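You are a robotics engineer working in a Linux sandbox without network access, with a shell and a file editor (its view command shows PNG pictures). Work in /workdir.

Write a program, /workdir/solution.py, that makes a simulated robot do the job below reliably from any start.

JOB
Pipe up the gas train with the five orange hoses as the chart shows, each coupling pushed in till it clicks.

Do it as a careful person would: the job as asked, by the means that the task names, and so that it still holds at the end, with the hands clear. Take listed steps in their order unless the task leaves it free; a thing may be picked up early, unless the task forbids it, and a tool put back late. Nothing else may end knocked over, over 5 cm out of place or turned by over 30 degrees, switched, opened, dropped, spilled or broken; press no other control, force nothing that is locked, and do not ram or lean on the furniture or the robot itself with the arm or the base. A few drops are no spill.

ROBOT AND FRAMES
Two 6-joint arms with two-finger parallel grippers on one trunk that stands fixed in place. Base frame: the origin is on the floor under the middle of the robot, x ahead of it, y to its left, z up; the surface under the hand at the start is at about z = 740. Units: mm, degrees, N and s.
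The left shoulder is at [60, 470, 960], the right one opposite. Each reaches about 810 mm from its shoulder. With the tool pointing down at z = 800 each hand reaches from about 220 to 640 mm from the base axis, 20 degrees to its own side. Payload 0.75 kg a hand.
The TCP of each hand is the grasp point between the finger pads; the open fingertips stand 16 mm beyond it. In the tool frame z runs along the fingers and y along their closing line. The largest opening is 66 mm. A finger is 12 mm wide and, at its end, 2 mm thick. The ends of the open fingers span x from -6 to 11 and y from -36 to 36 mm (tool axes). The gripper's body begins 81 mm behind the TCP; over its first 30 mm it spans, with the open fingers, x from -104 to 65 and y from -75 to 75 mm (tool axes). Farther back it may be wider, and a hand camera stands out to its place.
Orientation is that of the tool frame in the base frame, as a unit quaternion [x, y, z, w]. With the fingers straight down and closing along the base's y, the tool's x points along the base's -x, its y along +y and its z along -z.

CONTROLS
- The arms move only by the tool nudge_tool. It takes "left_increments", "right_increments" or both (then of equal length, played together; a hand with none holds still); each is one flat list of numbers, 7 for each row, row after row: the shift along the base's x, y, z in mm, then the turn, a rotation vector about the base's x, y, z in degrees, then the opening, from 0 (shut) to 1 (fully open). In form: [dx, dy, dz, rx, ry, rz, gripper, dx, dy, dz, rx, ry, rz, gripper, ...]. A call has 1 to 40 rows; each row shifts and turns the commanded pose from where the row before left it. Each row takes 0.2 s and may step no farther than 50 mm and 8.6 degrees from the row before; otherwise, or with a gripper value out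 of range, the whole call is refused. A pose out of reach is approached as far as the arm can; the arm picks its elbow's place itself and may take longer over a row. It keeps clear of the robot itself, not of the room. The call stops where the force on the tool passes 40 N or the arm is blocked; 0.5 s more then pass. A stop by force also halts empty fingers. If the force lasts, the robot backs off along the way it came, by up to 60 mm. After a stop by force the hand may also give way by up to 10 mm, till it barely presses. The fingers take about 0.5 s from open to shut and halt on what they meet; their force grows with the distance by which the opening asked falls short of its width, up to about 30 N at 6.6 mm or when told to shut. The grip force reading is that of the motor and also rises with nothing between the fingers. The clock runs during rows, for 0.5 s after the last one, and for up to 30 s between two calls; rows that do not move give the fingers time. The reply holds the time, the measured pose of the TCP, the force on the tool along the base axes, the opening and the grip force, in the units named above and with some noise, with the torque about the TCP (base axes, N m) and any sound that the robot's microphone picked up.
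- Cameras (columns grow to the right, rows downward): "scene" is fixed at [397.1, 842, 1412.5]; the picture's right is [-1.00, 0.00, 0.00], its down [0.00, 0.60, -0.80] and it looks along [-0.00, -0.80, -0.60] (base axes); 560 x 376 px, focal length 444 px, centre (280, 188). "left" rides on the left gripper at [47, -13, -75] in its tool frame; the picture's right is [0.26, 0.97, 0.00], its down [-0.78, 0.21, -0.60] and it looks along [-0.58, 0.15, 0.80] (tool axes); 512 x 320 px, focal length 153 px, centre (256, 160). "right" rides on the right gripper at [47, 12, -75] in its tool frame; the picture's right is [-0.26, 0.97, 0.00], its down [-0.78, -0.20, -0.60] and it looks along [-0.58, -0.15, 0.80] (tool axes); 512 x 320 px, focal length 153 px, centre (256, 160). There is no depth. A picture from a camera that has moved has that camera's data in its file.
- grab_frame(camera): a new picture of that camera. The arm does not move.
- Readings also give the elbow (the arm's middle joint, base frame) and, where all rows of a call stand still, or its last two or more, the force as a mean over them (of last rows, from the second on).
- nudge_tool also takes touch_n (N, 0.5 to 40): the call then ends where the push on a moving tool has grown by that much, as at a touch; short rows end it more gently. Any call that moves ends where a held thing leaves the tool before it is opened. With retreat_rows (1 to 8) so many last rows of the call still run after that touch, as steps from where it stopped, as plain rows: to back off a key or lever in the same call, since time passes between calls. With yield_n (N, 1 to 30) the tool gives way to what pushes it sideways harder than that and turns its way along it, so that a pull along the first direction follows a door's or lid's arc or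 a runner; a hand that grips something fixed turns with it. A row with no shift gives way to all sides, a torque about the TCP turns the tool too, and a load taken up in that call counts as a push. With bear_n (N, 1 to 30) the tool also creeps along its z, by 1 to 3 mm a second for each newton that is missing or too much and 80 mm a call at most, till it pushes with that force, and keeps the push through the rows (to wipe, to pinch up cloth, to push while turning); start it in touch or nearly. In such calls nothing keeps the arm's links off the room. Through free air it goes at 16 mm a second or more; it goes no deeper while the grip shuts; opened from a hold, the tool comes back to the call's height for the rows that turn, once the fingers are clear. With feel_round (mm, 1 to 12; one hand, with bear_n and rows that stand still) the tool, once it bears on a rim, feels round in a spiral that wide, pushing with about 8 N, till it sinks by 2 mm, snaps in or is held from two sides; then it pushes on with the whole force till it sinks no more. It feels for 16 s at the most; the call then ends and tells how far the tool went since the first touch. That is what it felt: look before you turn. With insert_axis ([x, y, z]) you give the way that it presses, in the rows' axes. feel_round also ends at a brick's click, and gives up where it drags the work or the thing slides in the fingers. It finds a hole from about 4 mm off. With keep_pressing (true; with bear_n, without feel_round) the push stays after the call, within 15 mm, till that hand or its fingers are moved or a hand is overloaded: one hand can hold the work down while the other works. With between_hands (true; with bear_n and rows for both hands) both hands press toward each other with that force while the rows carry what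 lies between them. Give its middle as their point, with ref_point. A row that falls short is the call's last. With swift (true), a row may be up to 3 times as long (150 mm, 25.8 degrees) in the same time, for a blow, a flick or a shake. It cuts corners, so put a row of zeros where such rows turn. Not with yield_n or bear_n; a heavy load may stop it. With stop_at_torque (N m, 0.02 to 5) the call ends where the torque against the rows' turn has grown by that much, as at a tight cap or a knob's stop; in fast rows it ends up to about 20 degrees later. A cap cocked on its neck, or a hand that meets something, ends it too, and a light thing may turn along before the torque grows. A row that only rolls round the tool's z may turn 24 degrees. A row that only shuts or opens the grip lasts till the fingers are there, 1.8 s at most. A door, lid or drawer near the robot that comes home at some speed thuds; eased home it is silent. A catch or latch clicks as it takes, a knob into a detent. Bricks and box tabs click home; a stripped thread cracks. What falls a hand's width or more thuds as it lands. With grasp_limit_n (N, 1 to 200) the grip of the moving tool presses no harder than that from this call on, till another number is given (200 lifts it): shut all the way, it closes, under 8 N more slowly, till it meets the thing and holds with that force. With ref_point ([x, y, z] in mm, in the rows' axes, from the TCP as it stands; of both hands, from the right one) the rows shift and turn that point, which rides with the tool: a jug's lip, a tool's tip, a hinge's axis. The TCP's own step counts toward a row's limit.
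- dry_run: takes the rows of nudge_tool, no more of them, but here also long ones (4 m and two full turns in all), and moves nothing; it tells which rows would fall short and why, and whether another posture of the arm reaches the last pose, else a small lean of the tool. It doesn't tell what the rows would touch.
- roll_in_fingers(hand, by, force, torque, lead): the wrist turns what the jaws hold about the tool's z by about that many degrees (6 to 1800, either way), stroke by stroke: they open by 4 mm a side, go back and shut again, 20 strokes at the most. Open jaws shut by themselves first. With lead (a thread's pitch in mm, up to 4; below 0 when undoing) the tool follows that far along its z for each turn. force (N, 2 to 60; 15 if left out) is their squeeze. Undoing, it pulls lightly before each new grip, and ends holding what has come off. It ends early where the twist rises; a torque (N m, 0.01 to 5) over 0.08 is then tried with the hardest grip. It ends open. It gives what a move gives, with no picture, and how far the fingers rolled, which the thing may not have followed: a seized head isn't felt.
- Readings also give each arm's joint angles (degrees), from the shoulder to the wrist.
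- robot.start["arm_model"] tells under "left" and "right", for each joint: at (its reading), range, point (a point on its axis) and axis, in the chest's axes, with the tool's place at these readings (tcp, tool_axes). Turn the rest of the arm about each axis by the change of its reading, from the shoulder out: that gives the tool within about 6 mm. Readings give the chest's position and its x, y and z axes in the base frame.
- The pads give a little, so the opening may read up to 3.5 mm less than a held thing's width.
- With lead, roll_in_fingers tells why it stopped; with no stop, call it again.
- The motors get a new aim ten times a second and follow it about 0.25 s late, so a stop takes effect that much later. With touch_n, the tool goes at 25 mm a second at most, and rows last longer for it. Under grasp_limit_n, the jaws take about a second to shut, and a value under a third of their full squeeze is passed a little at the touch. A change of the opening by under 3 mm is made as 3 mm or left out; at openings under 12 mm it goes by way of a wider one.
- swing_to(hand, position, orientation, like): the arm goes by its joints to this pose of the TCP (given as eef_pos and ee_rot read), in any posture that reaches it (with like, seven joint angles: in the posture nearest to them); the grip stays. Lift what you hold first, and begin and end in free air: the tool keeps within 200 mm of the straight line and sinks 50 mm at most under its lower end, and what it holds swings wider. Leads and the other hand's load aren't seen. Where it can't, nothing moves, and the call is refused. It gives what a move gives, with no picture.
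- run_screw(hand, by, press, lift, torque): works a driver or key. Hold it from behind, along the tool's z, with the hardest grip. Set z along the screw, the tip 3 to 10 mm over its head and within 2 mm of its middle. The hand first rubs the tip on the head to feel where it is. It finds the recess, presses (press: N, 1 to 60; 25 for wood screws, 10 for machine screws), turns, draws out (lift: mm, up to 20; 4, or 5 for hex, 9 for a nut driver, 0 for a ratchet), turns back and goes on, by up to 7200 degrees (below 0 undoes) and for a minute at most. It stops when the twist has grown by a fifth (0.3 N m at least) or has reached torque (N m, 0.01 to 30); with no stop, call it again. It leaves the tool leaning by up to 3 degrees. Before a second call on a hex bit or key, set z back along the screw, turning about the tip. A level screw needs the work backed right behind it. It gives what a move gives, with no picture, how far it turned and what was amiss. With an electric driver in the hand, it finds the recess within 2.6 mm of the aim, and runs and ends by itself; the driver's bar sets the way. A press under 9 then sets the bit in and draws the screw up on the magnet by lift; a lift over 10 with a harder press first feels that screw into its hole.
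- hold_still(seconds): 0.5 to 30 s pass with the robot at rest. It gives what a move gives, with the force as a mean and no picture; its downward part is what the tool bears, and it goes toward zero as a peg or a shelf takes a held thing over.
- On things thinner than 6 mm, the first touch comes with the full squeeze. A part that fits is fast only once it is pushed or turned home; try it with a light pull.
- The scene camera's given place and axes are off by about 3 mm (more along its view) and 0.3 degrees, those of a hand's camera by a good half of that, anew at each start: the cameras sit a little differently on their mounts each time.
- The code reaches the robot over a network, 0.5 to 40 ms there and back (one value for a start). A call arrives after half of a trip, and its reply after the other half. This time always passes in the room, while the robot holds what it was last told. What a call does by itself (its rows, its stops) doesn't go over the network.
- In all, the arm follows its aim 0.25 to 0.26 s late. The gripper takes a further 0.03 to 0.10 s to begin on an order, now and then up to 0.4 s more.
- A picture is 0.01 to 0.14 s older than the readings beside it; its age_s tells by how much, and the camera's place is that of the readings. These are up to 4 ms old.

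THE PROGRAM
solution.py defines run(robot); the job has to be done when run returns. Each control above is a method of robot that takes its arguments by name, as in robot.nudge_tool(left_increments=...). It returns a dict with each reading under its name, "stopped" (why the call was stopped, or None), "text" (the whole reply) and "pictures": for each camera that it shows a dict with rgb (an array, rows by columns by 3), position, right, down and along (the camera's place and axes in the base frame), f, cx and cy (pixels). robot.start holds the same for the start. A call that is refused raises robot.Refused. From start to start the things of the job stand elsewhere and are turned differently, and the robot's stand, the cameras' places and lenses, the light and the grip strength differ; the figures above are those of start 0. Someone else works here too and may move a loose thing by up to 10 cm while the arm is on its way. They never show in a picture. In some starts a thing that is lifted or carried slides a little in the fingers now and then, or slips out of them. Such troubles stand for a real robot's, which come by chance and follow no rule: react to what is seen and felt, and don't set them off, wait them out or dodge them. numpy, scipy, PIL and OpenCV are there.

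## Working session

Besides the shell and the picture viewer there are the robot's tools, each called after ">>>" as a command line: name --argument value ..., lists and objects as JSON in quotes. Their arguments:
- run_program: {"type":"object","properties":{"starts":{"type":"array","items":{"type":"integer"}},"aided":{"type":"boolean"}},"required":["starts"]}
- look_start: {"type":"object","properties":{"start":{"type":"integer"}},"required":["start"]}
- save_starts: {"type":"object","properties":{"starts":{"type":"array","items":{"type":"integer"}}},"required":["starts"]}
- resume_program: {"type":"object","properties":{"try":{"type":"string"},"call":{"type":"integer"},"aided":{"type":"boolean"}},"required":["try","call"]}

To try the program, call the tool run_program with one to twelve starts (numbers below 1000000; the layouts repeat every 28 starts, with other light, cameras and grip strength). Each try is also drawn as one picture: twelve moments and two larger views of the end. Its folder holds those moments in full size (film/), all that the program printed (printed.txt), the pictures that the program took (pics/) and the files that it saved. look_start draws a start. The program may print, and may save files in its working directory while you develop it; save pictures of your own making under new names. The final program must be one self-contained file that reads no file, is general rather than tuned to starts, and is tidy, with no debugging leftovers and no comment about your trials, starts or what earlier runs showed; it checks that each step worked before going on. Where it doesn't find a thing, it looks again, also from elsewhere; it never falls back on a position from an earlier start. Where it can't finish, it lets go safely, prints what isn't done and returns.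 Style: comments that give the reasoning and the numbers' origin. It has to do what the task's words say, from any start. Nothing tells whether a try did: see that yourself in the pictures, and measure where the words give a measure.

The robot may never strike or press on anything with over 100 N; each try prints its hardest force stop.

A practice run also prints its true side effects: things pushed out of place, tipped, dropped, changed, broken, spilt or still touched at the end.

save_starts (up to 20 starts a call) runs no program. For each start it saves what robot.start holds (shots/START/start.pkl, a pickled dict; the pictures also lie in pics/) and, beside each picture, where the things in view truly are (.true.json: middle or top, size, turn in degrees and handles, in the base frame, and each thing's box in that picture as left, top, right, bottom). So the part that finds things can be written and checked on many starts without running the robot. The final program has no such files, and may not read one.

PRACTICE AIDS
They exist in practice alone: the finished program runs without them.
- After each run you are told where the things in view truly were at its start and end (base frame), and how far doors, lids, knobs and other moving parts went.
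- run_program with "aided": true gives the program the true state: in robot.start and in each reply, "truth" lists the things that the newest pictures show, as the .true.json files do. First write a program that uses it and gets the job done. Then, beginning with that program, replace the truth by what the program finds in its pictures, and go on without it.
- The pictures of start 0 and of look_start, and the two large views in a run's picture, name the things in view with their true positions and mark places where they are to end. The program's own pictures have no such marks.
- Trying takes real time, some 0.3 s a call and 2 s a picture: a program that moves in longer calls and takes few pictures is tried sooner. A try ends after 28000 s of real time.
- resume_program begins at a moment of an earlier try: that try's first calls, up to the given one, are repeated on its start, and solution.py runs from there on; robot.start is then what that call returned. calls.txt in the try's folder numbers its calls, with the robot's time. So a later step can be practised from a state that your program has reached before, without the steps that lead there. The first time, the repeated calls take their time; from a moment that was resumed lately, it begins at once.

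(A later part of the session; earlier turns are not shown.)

```bash
cd /workdir && ls -la . src dev tmp | head -120 && cat mk.sh && wc -l src/*.py && cat src/a_kin.py
```

```text
.:
total 108
drwxr-xr-x  9 agent agent  4096 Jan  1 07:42 .
drwxr-xr-x 22 root  root   4096 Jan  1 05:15 ..
drwxr-xr-x  2 agent agent  4096 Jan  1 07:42 dev
-rwxr-xr-x  1 agent agent   152 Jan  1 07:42 mk.sh
drwxr-xr-x  2 agent agent  4096 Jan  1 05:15 pics
drwxr-xr-x 20 agent agent  4096 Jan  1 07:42 runs
drwxr-xr-x 30 agent agent  4096 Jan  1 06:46 shots
-rw-r--r--  1 agent agent 69488 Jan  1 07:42 solution.py
drwxr-xr-x  2 agent agent  4096 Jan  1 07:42 src
drwxr-xr-x  3 agent agent  4096 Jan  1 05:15 start0
drwxr-xr-x  2 agent agent  4096 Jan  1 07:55 tmp

dev:
total 60
drwxr-xr-x 2 agent agent  4096 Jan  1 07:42 .
drwxr-xr-x 9 agent agent  4096 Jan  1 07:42 ..
-rw-r--r-- 1 agent agent  5607 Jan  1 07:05 base.py
-rw-r--r-- 1 agent agent  1130 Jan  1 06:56 e2.py
-rw-r--r-- 1 agent agent   737 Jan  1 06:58 e3.py
-rw-r--r-- 1 agent agent   760 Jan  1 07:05 e4.py
-rw-r--r-- 1 agent agent  1008 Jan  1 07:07 e5.py
-rw-r--r-- 1 agent agent  1046 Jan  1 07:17 e6.py
-rw-r--r-- 1 agent agent  2735 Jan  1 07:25 e7.py
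-rw-r--r-- 1 agent agent  3338 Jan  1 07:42 e8.py
-rw-r--r-- 1 agent agent  1851 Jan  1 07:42 tap.py
-rw-r--r-- 1 agent agent 10577 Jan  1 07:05 vis0.py

src:
total 92
drwxr-xr-x 2 agent agent  4096 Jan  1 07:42 .
drwxr-xr-x 9 agent agent  4096 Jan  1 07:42 ..
-rw-r--r-- 1 agent agent  5372 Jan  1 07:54 a_kin.py
-rw-r--r-- 1 agent agent 19728 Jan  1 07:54 b_see.py
-rw-r--r-- 1 agent agent 13321 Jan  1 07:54 c_find.py
-rw-r--r-- 1 agent agent  7059 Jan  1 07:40 d_arm.py
-rw-r--r-- 1 agent agent 14341 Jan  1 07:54 e_plan.py
-rw-r--r-- 1 agent agent 12547 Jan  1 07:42 f_job.py

tmp:
total 21252
drwxr-xr-x 2 agent agent    4096 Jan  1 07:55 .
drwxr-xr-x 9 agent agent    4096 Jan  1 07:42 ..
-rw-r--r-- 1 agent agent 3782991 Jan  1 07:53 a.png
-rw-r--r-- 1 agent agent 2293273 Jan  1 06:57 b.png
-rw-r--r-- 1 agent agent  276233 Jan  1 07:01 b1.png
-rw-r--r-- 1 agent agent  378232 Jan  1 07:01 b2.png
-rw-r--r-- 1 agent agent 2808755 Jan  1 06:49 c.png
-rw-r--r-- 1 agent agent    1525 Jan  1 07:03 cal.py
-rw-r--r-- 1 agent agent    1835 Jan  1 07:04 cal2.py
-rw-r--r-- 1 agent agent    1298 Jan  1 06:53 camerr.py
-rw-r--r-- 1 agent agent     803 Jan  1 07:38 det.py
-rw-r--r-- 1 agent agent 2960667 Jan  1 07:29 f_013_start0.png
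-rw-r--r-- 1 agent agent 3105738 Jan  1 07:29 f_013_start13.png
-rw-r--r-- 1 agent agent 2840931 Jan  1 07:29 f_013_start22.png
-rw-r--r-- 1 agent agent 3089286 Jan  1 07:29 f_013_start8.png
-rw-r--r-- 1 agent agent    1701 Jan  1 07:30 fing.py
-rw-r--r-- 1 agent agent  107400 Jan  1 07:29 fits.pkl
-rw-r--r-- 1 agent agent    1788 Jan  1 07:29 fits.py
-rw-r--r-- 1 agent agent    2031 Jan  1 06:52 geo.py
-rw-r--r-- 1 agent agent     328 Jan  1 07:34 h.py
-rw-r--r-- 1 agent agent     983 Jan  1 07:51 hf.py
-rw-r--r-- 1 agent agent    1645 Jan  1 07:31 kal.py
-rw-r--r-- 1 agent agent    1200 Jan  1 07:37 kal2.py
-rw-r--r-- 1 agent agent    1397 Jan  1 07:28 lead.py
-rw-r--r-- 1 agent agent     453 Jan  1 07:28 lead2.py
-rw-r--r-- 1 agent agent    2884 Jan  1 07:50 lib.py
-rw-r--r-- 1 agent agent    2232 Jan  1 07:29 model.py
-rw-r--r-- 1 agent agent     590 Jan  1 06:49 mont.py
-rw-r--r-- 1 agent agent    1124 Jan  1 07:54 pl.py
-rw-r--r-- 1 agent agent    1690 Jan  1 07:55 racks.pkl
-rw-r--r-- 1 agent agent     992 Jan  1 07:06 stiff.py
-rw-r--r-- 1 agent agent     796 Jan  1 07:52 tr.py
-rw-r--r-- 1 agent agent     270 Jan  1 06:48 up.py
-rw-r--r-- 1 agent agent     260 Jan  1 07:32 v1.py
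#!/bin/bash
# usage: mk.sh [experiment]   -> dev build
cat src/*.py $1 dev/tap.py > solution.py; python -m py_compile solution.py && rm -rf __pycache__
  135 src/a_kin.py
  367 src/b_see.py
  227 src/c_find.py
  132 src/d_arm.py
  272 src/e_plan.py
  244 src/f_job.py
 1377 total
"""Pipe up the gas train: five hoses, ten push-in couplings.

Units are mm, N and radians (degrees where a name or a call says so). "World" is the base frame
as pinned to the rack by the hand cameras; "read" poses are those that the motors report.
"""
from itertools import combinations
from typing import NamedTuple

import cv2
import numpy as np
from scipy.optimize import linear_sum_assignment
from scipy.spatial.transform import Rotation

UP = np.array([0., 0., 1.])
DEG = np.pi / 180
norm = np.linalg.norm


def unit(v):
    return v / np.maximum(norm(v, axis=-1, keepdims=True), 1e-9)


def turn(rotvec):
    return Rotation.from_rotvec(rotvec).as_matrix()


def turn_of(matrix):
    return Rotation.from_matrix(matrix).as_rotvec()


def heading(azimuth):
    return np.array([np.cos(azimuth), np.sin(azimuth), 0.])


def azimuth_of(v):
    return np.arctan2(v[1], v[0])


def wrapped(angle):
    return (angle + np.pi) % (2 * np.pi) - np.pi


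def level(v):
    return unit(v * [1, 1, 0])


def about(axis, angle):
    """Rotation matrices about the y (1) or z (2) axis, for any array of angles."""
    i, j = (axis + 1) % 3, (axis + 2) % 3
    m = np.zeros(np.shape(angle) + (3, 3))
    m[..., axis, axis] = 1
    m[..., i, i] = m[..., j, j] = np.cos(angle)
    m[..., j, i] = np.sin(angle)
    m[..., i, j] = -m[..., j, i]
    return m


def pointing(azimuth, pitch):
    """Tool axes with the fingers raised by pitch from straight down, toward the azimuth."""
    return about(2, azimuth) @ about(1, np.pi - pitch)


# ---------------------------------------------------------------- kinematics

# Link lengths and joint ranges (less a margin) as robot.start["arm_model"] gives them.
SHOULDER = {"left": np.array([60., 470., 960.]), "right": np.array([60., -470., 960.])}
UPPER_ARM, CRANK, FOREARM, HAND = np.hypot(60, 300), np.arctan2(60, 300), 300., 199.8
JOINT_LOW = np.array([-170, -100, 6, -170, -100, -170]) * DEG
JOINT_HIGH = np.array([170, 66, 172, 170, 120, 170]) * DEG
JOINT_SIGN = {"left": np.array([-1, 1, 1, -1, 1, -1]), "right": np.ones(6)}
LEVER = np.array([500., 500., 400., 130., 200., 40.])  # mm at the TCP for a radian of each joint


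def chain(side, q):
    """Elbow, wrist, TCP, tool axes and the six joint axes, for joint angles of shape (..., 6)."""
    q = np.moveaxis(np.asarray(q), -1, 0)
    waist = about(2, q[0])
    elbow = SHOULDER[side] + (waist @ about(1, q[1] + CRANK))[..., 2] * UPPER_ARM
    fore = waist @ about(1, q[1] + q[2])
    wrist = elbow + fore[..., 2] * FOREARM
    rolled = fore @ about(2, q[3])
    tool = rolled @ about(1, q[4]) @ about(2, q[5])
    axes = [waist[..., 2], waist[..., 1], waist[..., 1], fore[..., 2], rolled[..., 1], tool[..., 2]]
    return elbow, wrist, wrist + tool[..., 2] * HAND, tool, axes


def forward(side, q):
    return chain(side, q)[2:4]


def jacobian(side, q, point=None):
    """Shift of a point on the tool (the TCP if none) and the tool's turn, for each joint."""
    elbow, wrist, tcp, _, axes = chain(side, q)
    pivots = np.array([SHOULDER[side], SHOULDER[side], elbow, wrist, wrist, wrist])
    axes = np.array(axes)
    return np.c_[np.cross(axes, (tcp if point is None else point) - pivots), axes].T


def inverse(side, tcp, tool):
    """All joint solutions within range, elbow up: the wrist may be flipped either way."""
    reach = tcp - tool[:, 2] * HAND - SHOULDER[side]
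    span = norm(reach)
    if not 120 < span < UPPER_ARM + FOREARM - 6:
        return []
    waist, lean = np.arctan2(reach[1], reach[0]), np.arctan2(np.hypot(*reach[:2]), reach[2])
    upper = lean - np.arccos((UPPER_ARM**2 + span**2 - FOREARM**2) / (2 * UPPER_ARM * span))
    fore = lean + np.arccos((FOREARM**2 + span**2 - UPPER_ARM**2) / (2 * FOREARM * span))
    m = (about(2, waist) @ about(1, fore)).T @ tool
    found = [np.array([waist, upper - CRANK, fore - upper + CRANK, np.arctan2(s * m[1, 2], s * m[0, 2]),
                       s * np.arccos(np.clip(m[2, 2], -1, 1)), np.arctan2(s * m[2, 1], -s * m[2, 0])])
             for s in (1, -1)]
    return [q for q in found if (q > JOINT_LOW).all() and (q < JOINT_HIGH).all()]


def follow(side, q, goal, tool, stiffness=8., point=np.zeros(3)):
    """Joint angles near q that bring a point of the tool to the goal, with these tool axes.
    Damped, so that a straight wrist does not spin for a small turn; the position counts most."""
    start, weight = q, np.array([1, 1, 1, 60, 60, 60.])
    for _ in range(4):
        tcp, axes = forward(side, q)
        miss = np.r_[goal - tcp - axes @ point, turn_of(tool @ axes.T)] * weight
        jac = jacobian(side, q, tcp + axes @ point) * weight[:, None]
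        step = np.linalg.solve(jac.T @ jac + stiffness**2 * np.eye(6), jac.T @ miss + stiffness**2 * (start - q))
        q = np.clip(q + step, JOINT_LOW, JOINT_HIGH)
    return q


def line(side, q, goal, tool=None, point=np.zeros(3)):
    """A joint path from q on which a point of the tool goes straight to the goal."""
    tcp, axes = forward(side, q)
    start, spin = tcp + axes @ point, np.zeros(3) if tool is None else turn_of(tool @ axes.T)
    count, path = int(max(norm(goal - start) / 15, norm(spin) / (5 * DEG))) + 1, [q]
    for share in np.arange(1, count + 1) / count:
        path.append(follow(side, path[-1], start + share * (goal - start), turn(share * spin) @ axes, point=point))
    return np.array(path[1:])
```

```bash
cd /workdir && cat src/b_see.py
```

```text
# ---------------------------------------------------------------- the things of the job

# The rack, measured in the pictures. Its frame: y along the row of vessels, x away from the
# robot, origin on the floor under its middle.
TABLE, SOCKET_TOP, PITCH = 740., 866., 115.
HEAD_HALF, HEAD_BEVEL = np.array([16., 37., 9.1]), 2.5
RING_RADIUS, RING_HEIGHT, BORE_RADIUS = 9.35, 10., 3.5
VESSELS = ["NITROGEN", "WASHER", "TRAP", "DRYER", "BUBBLER", "FLASK"]  # from +y to -y
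# Hue, its tolerance and the least saturation of each vessel's head; the first is black.
HEAD_COLOURS = [None, (49, 10, .55), (358, 11, .45), (218, 16, .5), (275, 22, .35), (138, 28, .35)]
HEADS = np.array([[0, (2.5 - k) * PITCH, SOCKET_TOP - RING_HEIGHT - HEAD_HALF[2]] for k in range(6)])
PORTS = {f"{VESSELS[k]} {name}": np.array([0, HEADS[k, 1] + offset, SOCKET_TOP])
         for k, pairs in enumerate([[("OUT", 0)]] + [[("IN", 22), ("OUT", -22)]] * 3
                                   + [[("IN", 0)], [("IN", 22), ("OUT", -22)]])
         for name, offset in pairs}

# A coupling. Its frame: origin in the middle of the white hex nut, z toward the stem's tip.
NUT_HALF, NUT_CORNER, NUT_FLAT = 10.9, 8.08, 7.
STEM_RADIUS, TIP = 3.3, 24.2
SLEEVE_LENGTH, SLEEVE_RADII, HOSE_RADIUS, HOSE_LENGTH = 11., (4.65, 4.02), 3.5, 320.
SPAN = HOSE_LENGTH + 2 * (SLEEVE_LENGTH + NUT_HALF)  # from nut to nut of a straight hose


# ---------------------------------------------------------------- pictures

def ramp(x, width):
    """A soft step from 0 to 1 around x = 0."""
    return np.clip(x / width + .5, 0, 1).astype(np.float32)


class View:
    """A picture with its camera's place (eye) and axes (right, down, along as columns)."""

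    def __init__(self, picture):
        self.image = picture["rgb"].astype(np.float32)
        self.size = np.array(self.image.shape[1::-1])
        self.focal, self.centre = picture["f"], np.array([picture["cx"], picture["cy"]])
        self.eye = np.array(picture["position"], float)
        self.axes = Rotation.from_matrix(np.c_[picture["right"], picture["down"], picture["along"]]).as_matrix()
        self.clear = np.ones(self.size[::-1], np.float32)  # where no finger is in the way
        smooth = cv2.GaussianBlur(self.image, (0, 0), .7) / 255
        hue, self.saturation, self.value = cv2.split(cv2.cvtColor(smooth, cv2.COLOR_RGB2HSV))
        self.red, self.pale = smooth[..., 0].copy(), smooth.min(2)
        self.orange = ramp(11 - abs(hue - 19), 3) * ramp(self.saturation - .45, .12) * (self.value > .08)
        self.heads = [ramp(.45 - self.value, .1) * ramp(.35 - self.saturation, .1)]
        for centre, spread, least in HEAD_COLOURS[1:]:
            self.heads.append(ramp(spread - abs((hue - centre + 180) % 360 - 180), 4)
                              * ramp(self.saturation - least, .12) * (self.value > .06))

    def depth(self, points):
        return (points - self.eye) @ self.axes[:, 2]

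    def project(self, points):
        local = (points - self.eye) @ self.axes
        return local[..., :2] / np.maximum(local[..., 2:], 1) * self.focal + self.centre

    def sees(self, points, border=3):
        pixels = self.project(points)
        return ((self.depth(points) > 15) & (pixels > border).all(-1) & (pixels < self.size - border).all(-1)
                & (sample(self.clear, pixels) > .5))

    def ray(self, pixels):
        flat = (np.asarray(pixels) - self.centre) / self.focal
        return unit(np.concatenate([flat, np.ones_like(flat[..., :1])], -1) @ self.axes.T)


def sample(image, pixels):
    """Image values at pixels of any shape (..., 2); zero outside the picture."""
    flat = (pixels.reshape(-1, 2) - .5).astype(np.float32)
    count = len(flat)
    flat = np.resize(flat, (count // 1024 + 1, 1024, 2))
    values = cv2.remap(image, flat, None, cv2.INTER_LINEAR)
    return values.reshape((-1,) + image.shape[2:])[:count].reshape(pixels.shape[:-1] + image.shape[2:])


class Outline:
    """Points on a model's visible edges, each with its tangent, outward direction and kind."""

    def __init__(self):
        self.parts = []

    def add(self, points, tangent, outward, kind, shown=True):
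        points = np.atleast_2d(points)
        columns = [np.broadcast_to(c, (len(points), 3)) for c in (points, tangent, outward)]
        table = np.column_stack(columns + [np.full(len(points), kind)])
        self.parts.append(table[np.broadcast_to(shown, len(points))])

    def arrays(self):
        table = np.vstack(self.parts)
        return table[:, :3], table[:, 3:6], table[:, 6:9], table[:, 9].astype(int)


def fit_edges(views, model, origin, axes, pivot, prior, schedule, x=np.zeros(6)):
    """Shift and turn (about pivot) a model till its outline lies on the pictures' edges.

    Each outline point weighs all edges within reach of it, the nearer and stronger the more; the
    schedule narrows reach and tolerance (pixels) step by step. prior is the covariance of the six
    numbers sought. Returns them, their information matrix and each kind's share of found edges.
    """
    hold = np.linalg.inv(prior)
    for reach, tolerance in schedule:
        spin = turn(x[3:])
        at, frame = pivot + x[:3] + spin @ (origin - pivot), spin @ axes
        rows = [edge_candidates(view, model, at, frame, pivot + x[:3], reach, tolerance > 2) for view in views]
        jac, offsets, strength, kinds = [np.concatenate(column) for column in zip(*rows)]
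        step = np.zeros(6)
        for _ in range(6):
            weight = strength * np.exp(-.5 * ((offsets - (jac @ step)[:, None]) / tolerance)**2)
            total = weight.sum(1)
            target = (weight * offsets).sum(1) / (total + 1e-9)
            trust = total / (total + .15) / (3 * tolerance**2)  # neighbouring points err alike
            information = jac.T @ (jac * trust[:, None])
            step = np.linalg.solve(information + hold, jac.T @ (trust * target) - hold @ x)
        x = x + step
    return x, information, kinds, np.minimum(total, 1)


def edge_candidates(view, model, origin, axes, pivot, reach, coarse):
    """For each outline point: how it moves across its edge with the model, and the places and
    strengths of the picture's edges on the line across."""
    points, tangents, outward, kinds = model.outline((view.eye - origin) @ axes, coarse)
    points = origin + points @ axes.T
    shown = view.sees(points)
    points, tangents, outward, kinds = points[shown], tangents[shown] @ axes.T, outward[shown] @ axes.T, kinds[shown]
    pixels = view.project(points)
    along = unit(view.project(points + .1 * tangents) - pixels)
    across = along[:, ::-1] * [-1, 1]
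    across *= np.sign(((view.project(points + .1 * outward) - pixels) * across).sum(1))[:, None]
    offsets = np.arange(-reach - 2, reach + 2.1, .5)
    line = pixels[:, None] + offsets[:, None] * across[:, None]
    colour = sum(sample(view.image, line + s * along[:, None]) for s in (-.8, 0, .8)) / 3
    change = colour[:, 5:-3] - colour[:, 3:-5]
    contrast = norm(change, axis=2) / (colour[:, 4:-4].mean(2) + 25)
    before, after = np.roll(contrast, 1, 1), np.roll(contrast, -1, 1)
    peak = (contrast >= before) & (contrast > after)
    peak[:, [0, -1]] = False
    places = offsets[4:-4] + peak * .25 * (after - before) / np.maximum(2 * contrast - before - after, 1e-6)
    strength = peak * model.likely(view, kinds, line, change.sum(2)) * contrast**2 / (contrast**2 + model.FAINT**2)
    normal = across @ view.axes[:, :2].T - np.outer((across * (pixels - view.centre)).sum(1) / view.focal, view.axes[:, 2])
    normal *= (view.focal / view.depth(points))[:, None]
    return np.c_[normal, np.cross(points - pivot, normal)], places, strength, kinds


class RackModel:
    """The heads' outlines (kinds 0 to 5, by head) and the socket rings."""
    RING_FOOT, BORE, RING = 10, 20, 21  # a ring's foot lies on head number kind - RING_FOOT
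    FAINT = .12  # an edge with this change of colour per pixel counts half

    def __init__(self, plugged=()):
        self.plugged = plugged

    def outline(self, eye, coarse):
        edges, inner = Outline(), HEAD_HALF - HEAD_BEVEL
        for k, centre in enumerate(HEADS):
            seen_from = eye - centre
            for axis, count in enumerate((5, 14, 4)):
                i, j = (axis + 1) % 3, (axis + 2) % 3
                for si, sj in ((1, 1), (1, -1), (-1, 1), (-1, -1)):
                    if (seen_from[i] * si > HEAD_HALF[i]) == (seen_from[j] * sj > HEAD_HALF[j]):
                        continue  # an edge is on the outline where just one of its faces shows
                    p = np.zeros((count, 3))
                    p[:, axis] = np.linspace(-1, 1, count) * (HEAD_HALF[axis] - 3.5)
                    p[:, i], p[:, j] = si * inner[i], sj * inner[j]
                    out = unit(np.cross(np.eye(3)[axis], p - seen_from))
                    out *= np.sign(out[:, i] * si + out[:, j] * sj)[:, None]
                    edges.add(centre + p + out * HEAD_BEVEL, np.eye(3)[axis], out, k)
        angles = np.arange(16) * np.pi / 8
        radial = np.c_[np.cos(angles), np.sin(angles), 0 * angles]
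        tangent = np.cross(UP, radial)
        for name, centre in ({} if coarse else PORTS).items():
            seen_from = eye - centre
            toward = level(seen_from)
            front, free = radial @ toward, name not in self.plugged
            edges.add(centre + radial * BORE_RADIUS, tangent, radial, self.BORE, free and seen_from[2] > .2 * norm(seen_from))
            edges.add(centre + radial * RING_RADIUS - UP * RING_HEIGHT, tangent, radial,
                      self.RING_FOOT + VESSELS.index(name.split()[0]), (front > .2) & (seen_from[2] > 0))
            edges.add(centre + radial * (RING_RADIUS - .3) - UP * .3, tangent, radial, self.RING,
                      (front < -.1) & (free and seen_from[2] > 0))
            sine = min(RING_RADIUS / norm(seen_from[:2]), 1)
            for s in (1, -1):
                out = s * np.cross(UP, toward) * np.sqrt(1 - sine**2) + toward * sine
                edges.add(centre + out * RING_RADIUS - np.outer([.25, .45, .65, .85], UP) * RING_HEIGHT, UP, out, self.RING)
        arrays = edges.arrays()
        shown = ~self.hidden(eye, arrays[0])
        return [a[shown] for a in arrays]

    @staticmethod
    def hidden(eye, points):
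        """Which points have a head or a ring between them and the eye."""
        sight = eye - points
        sight[abs(sight) < 1e-6] = 1e-6
        near, far = [(HEADS[:, None] + s * (HEAD_HALF - 1) - points) / sight for s in (-1, 1)]
        enter, leave = np.minimum(near, far).max(2), np.maximum(near, far).min(2)
        by_head = ((leave > enter) & (enter > 0) & (enter < 1)).any(0)
        off = points[:, :2] - np.array(list(PORTS.values()))[:, None, :2]
        length = (sight[:, :2]**2).sum(1)
        nearest = -(off * sight[:, :2]).sum(2) / length
        half = np.sqrt(np.maximum((RING_RADIUS + .7)**2 - ((off + nearest[..., None] * sight[:, :2])**2).sum(2), 0) / length)
        low, high = np.sort([(z - points[:, 2]) / sight[:, 2] for z in (SOCKET_TOP - RING_HEIGHT, SOCKET_TOP + .7)], 0)
        enter, leave = np.maximum(nearest - half, low), np.minimum(nearest + half, high)
        return by_head | ((leave > enter) & (enter > 0) & (norm(off, axis=2) > RING_RADIUS + 1)).any(0)

    def likely(self, view, kinds, line, brightening):
        """A head's edge has its colour on one side only; black, and a bore, are the darker side."""
        colour = np.zeros(line.shape[:2])
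        for k, mask in enumerate(view.heads):
            rows = (kinds == k) | (kinds == self.RING_FOOT + k)
            colour[rows] = sample(mask, line[rows])
        inside, outside, kinds = colour[:, :-8], colour[:, 8:], kinds[:, None]
        return np.select([kinds == 0, kinds < self.RING_FOOT, kinds == self.RING_FOOT, kinds < self.BORE, kinds == self.BORE],
                         [inside * (brightening > 0), inside * (1 - outside), outside * (brightening < 0),
                          outside * (1 - inside), brightening > 0], 1.)


def head_points():
    """Points on the top and front of each head, shape (6, n, 3)."""
    top = [[x, y, HEAD_HALF[2]] for x in (-12, 12) for y in (-32, -16, 0, 16, 32)]
    front = [[-HEAD_HALF[0], y, 0] for y in (-32, 0, 32)]
    return HEADS[:, None] + np.array(top + front)


def find_rack(views):
    """The rack's origin and axes that put the most heads on their colours, and how many per view.

    The chart's labels have the same colours but not the heads' spacing. The masks are widened by
    the 12 mm or so that an uncalibrated hand camera errs by.
    """
    step, best = 4., (-1,)
    xs, ys = np.arange(300, 801, step), np.arange(-750, 751, step)
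    grid = np.stack(np.broadcast_arrays(xs[:, None], ys, SOCKET_TOP - RING_HEIGHT - 3), -1)
    maps = np.zeros((5,) + grid.shape[:2], np.float32)
    for view in views:
        pixels, shown = view.project(grid), view.sees(grid)
        for k in range(5):
            mask = sample(view.heads[k + 1], pixels) * shown
            inside = cv2.blur(mask, (17, 9))
            maps[k] += cv2.GaussianBlur(np.clip(inside - 1.3 * cv2.blur(mask, (41, 33)), 0, .4), (0, 0), 2) / .4
    for yaw in np.arange(-30, 31, 1.5) * DEG:
        total = 0
        for k in range(5):
            dx, dy = about(2, yaw)[:2, 1] * HEADS[k + 1, 1] / step
            total = total + np.sqrt(cv2.warpAffine(maps[k], np.array([[1, 0, -dy], [0, 1, -dx]]), maps[k].shape[::-1]))
        i, j = np.unravel_index(total.argmax(), total.shape)
        best = max(best, (total[i, j], xs[i], ys[j], yaw))
    return np.array([best[1], best[2], 0.]), about(2, best[3]), best[0]


def rough_turn(view, origin, axes):
    """The turn of the rack about the camera, up to 9 degrees a way, that best puts the coloured
    heads on their colours and the gaps between them off these."""
    heads = origin + head_points()[1:] @ axes.T
    around = origin + (HEADS[1:, None] + [[0, 52, 0], [0, -52, 0], [32, 0, 14], [-30, 0, -12]]) @ axes.T
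    masks = [cv2.GaussianBlur(mask, (0, 0), 2) for mask in view.heads[1:]]
    best = np.zeros(3)
    for span, step in ((9, 1.5), (1, .5)):
        ticks = np.arange(-span, span + .1, step) * DEG
        turns = best + np.stack(np.meshgrid(ticks, ticks, ticks), -1).reshape(-1, 3)
        spins, score = turn(turns).transpose(0, 2, 1), -(norm(turns, axis=1) / (15 * DEG))**2
        for mask, on, off in zip(masks, heads, around):
            for points, weight in ((on, 1), (off, -.5)):
                score += weight * sample(mask, view.project(view.eye + (points - view.eye) @ spins)).mean(1)
        best = turns[score.argmax()]
    return best


# ---------------------------------------------------------------- calibration

# One finger's hull in tool axes, y counted outward from its pad; measured from its silhouettes.
FINGER = np.array([[-6, .5, 16], [9.5, .5, 16], [9.5, 3, 16], [16, 22, -27], [20, 37, -36], [22, 38, -50],
                   [24, 36, -68], [15, 5, -68], [-20, 7, -60]])


class Calibration:
    """A Kalman filter for where the rack stands and how each arm truly sits.

    The motors' readings miss the hand by degrees, but nearly all of that is a fixed offset on each
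    joint, and the rest the camera's seat. Every picture of the rack refines these.
    State: the rack's shift and turn (6), then for each arm its joint offsets (6) and its camera's
    shift and turn in tool axes (6).
    """
    FIRST = {"left": 6, "right": 18}
    SCATTER = np.diag([.4] * 3 + [.12 * DEG] * 3)**2  # what changes from posture to posture

    def __init__(self, start):
        self.mounts = {}
        for side in self.FIRST:
            view = View(start["pictures"][side])
            tool = Rotation.from_quat(start[side + "_ee_rot"]).as_matrix()
            self.mounts[side] = (view.eye - start[side + "_eef_pos"]) @ tool, tool.T @ view.axes
        self.begin(np.zeros(3), np.eye(3))

    def begin(self, origin, axes):
        self.guess, self.state = (origin, axes), np.zeros(30)
        arm = [*np.array([.7, .5, .5, 2.5, 2.5, 2.5]) * DEG, 1.5, 1.5, 1.5, *[.2 * DEG] * 3]
        self.cov = np.diag([30, 30, 1.5, 1e-4, 1e-4, 4 * DEG] + arm + arm)**2

    def rack(self):
        return self.guess[0] + self.state[:3], about(2, self.state[5]) @ self.guess[1]

    def offsets(self, side):
        return self.state[self.FIRST[side]:][:6]

    def mount(self, side):
        """The camera's place and axes in tool axes."""
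        seat = self.state[self.FIRST[side] + 6:][:6]
        return self.mounts[side][0] + seat[:3], turn(seat[3:]) @ self.mounts[side][1]

    def adopt(self, view, side, q, width):
        """Note which hand took a fresh picture, at which read joint angles, and what its fingers hide."""
        tool = view.axes @ self.mounts[side][1].T
        view.side, view.q = side, follow(side, q, view.eye - tool @ self.mounts[side][0], tool, 2.)
        view.eye, view.axes = self.mount(side)
        hidden = np.zeros(view.size[::-1], np.uint8)
        for s in (1, -1):
            corners = view.project((FINGER + [0, width / 2, 0]) * [1, s, 1])
            cv2.fillConvexPoly(hidden, cv2.convexHull(corners.round().astype(np.int32)), 1)
        view.clear = 1 - hidden.astype(np.float32)
        self.place(view)

    def place(self, view):
        """Put the view's camera where the filter expects it."""
        tcp, tool = forward(view.side, view.q + self.offsets(view.side))
        eye, axes = self.mount(view.side)
        view.eye, view.axes = tcp + tool @ eye, tool @ axes

    def tool_pose(self, view):
        eye, axes = self.mount(view.side)
        tool = view.axes @ axes.T
        return view.eye - tool @ eye, tool

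    def effect(self, view):
        """How the state moves the rack as this camera sees it: shift and turn about the eye."""
        first, q = self.FIRST[view.side], view.q + self.offsets(view.side)
        effect = np.zeros((6, 30))
        effect[:, :6] = np.eye(6)
        effect[:3, 5] = np.cross(UP, view.eye - self.rack()[0])
        effect[:, first:first + 6] = -jacobian(view.side, q, view.eye)
        effect[:, first + 6:first + 12] = -np.kron(np.eye(2), forward(view.side, q)[1])
        return effect

    def update(self, view, plugged=()):
        """Fit the rack in a view, learn from it and correct the view's pose. False if not seen."""
        self.place(view)
        effect, (origin, axes) = self.effect(view), self.rack()
        expected = effect @ self.cov @ effect.T + self.SCATTER
        schedule, first = [(4, 1.5), (3, .8), (2, .5)], np.zeros(6)
        if np.trace(expected[3:, 3:]) > (1.2 * DEG)**2 or np.trace(expected[:3, :3]) > 6**2:
            first[3:] = rough_turn(view, origin, axes)
            schedule = [(14, 7), (10, 4), (8, 3)] + schedule
        else:
            schedule = [(6, 2.5)] + schedule
        x, information, kinds, found = fit_edges([view], RackModel(plugged), origin, axes, view.eye,
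                                                 expected, schedule, first)
        found = found[kinds < 6]
        hold = np.linalg.inv(expected)
        view.fit = found.mean() if len(found) else 0, len(found), x @ hold @ x
        if len(found) < 25 or found.mean() < .36 or x @ hold @ x > 40:
            return False
        gain = self.cov @ effect.T @ hold
        self.state = self.state + gain @ x
        self.cov = self.cov - gain @ (expected - np.linalg.inv(hold + information)) @ gain.T
        seen_at, seen_axes = view.eye + x[:3] + turn(x[3:]) @ (origin - view.eye), turn(x[3:]) @ axes
        origin, axes = self.rack()
        view.eye, view.axes = origin + axes @ (seen_axes.T @ (view.eye - seen_at)), axes @ seen_axes.T @ view.axes
        return True
```

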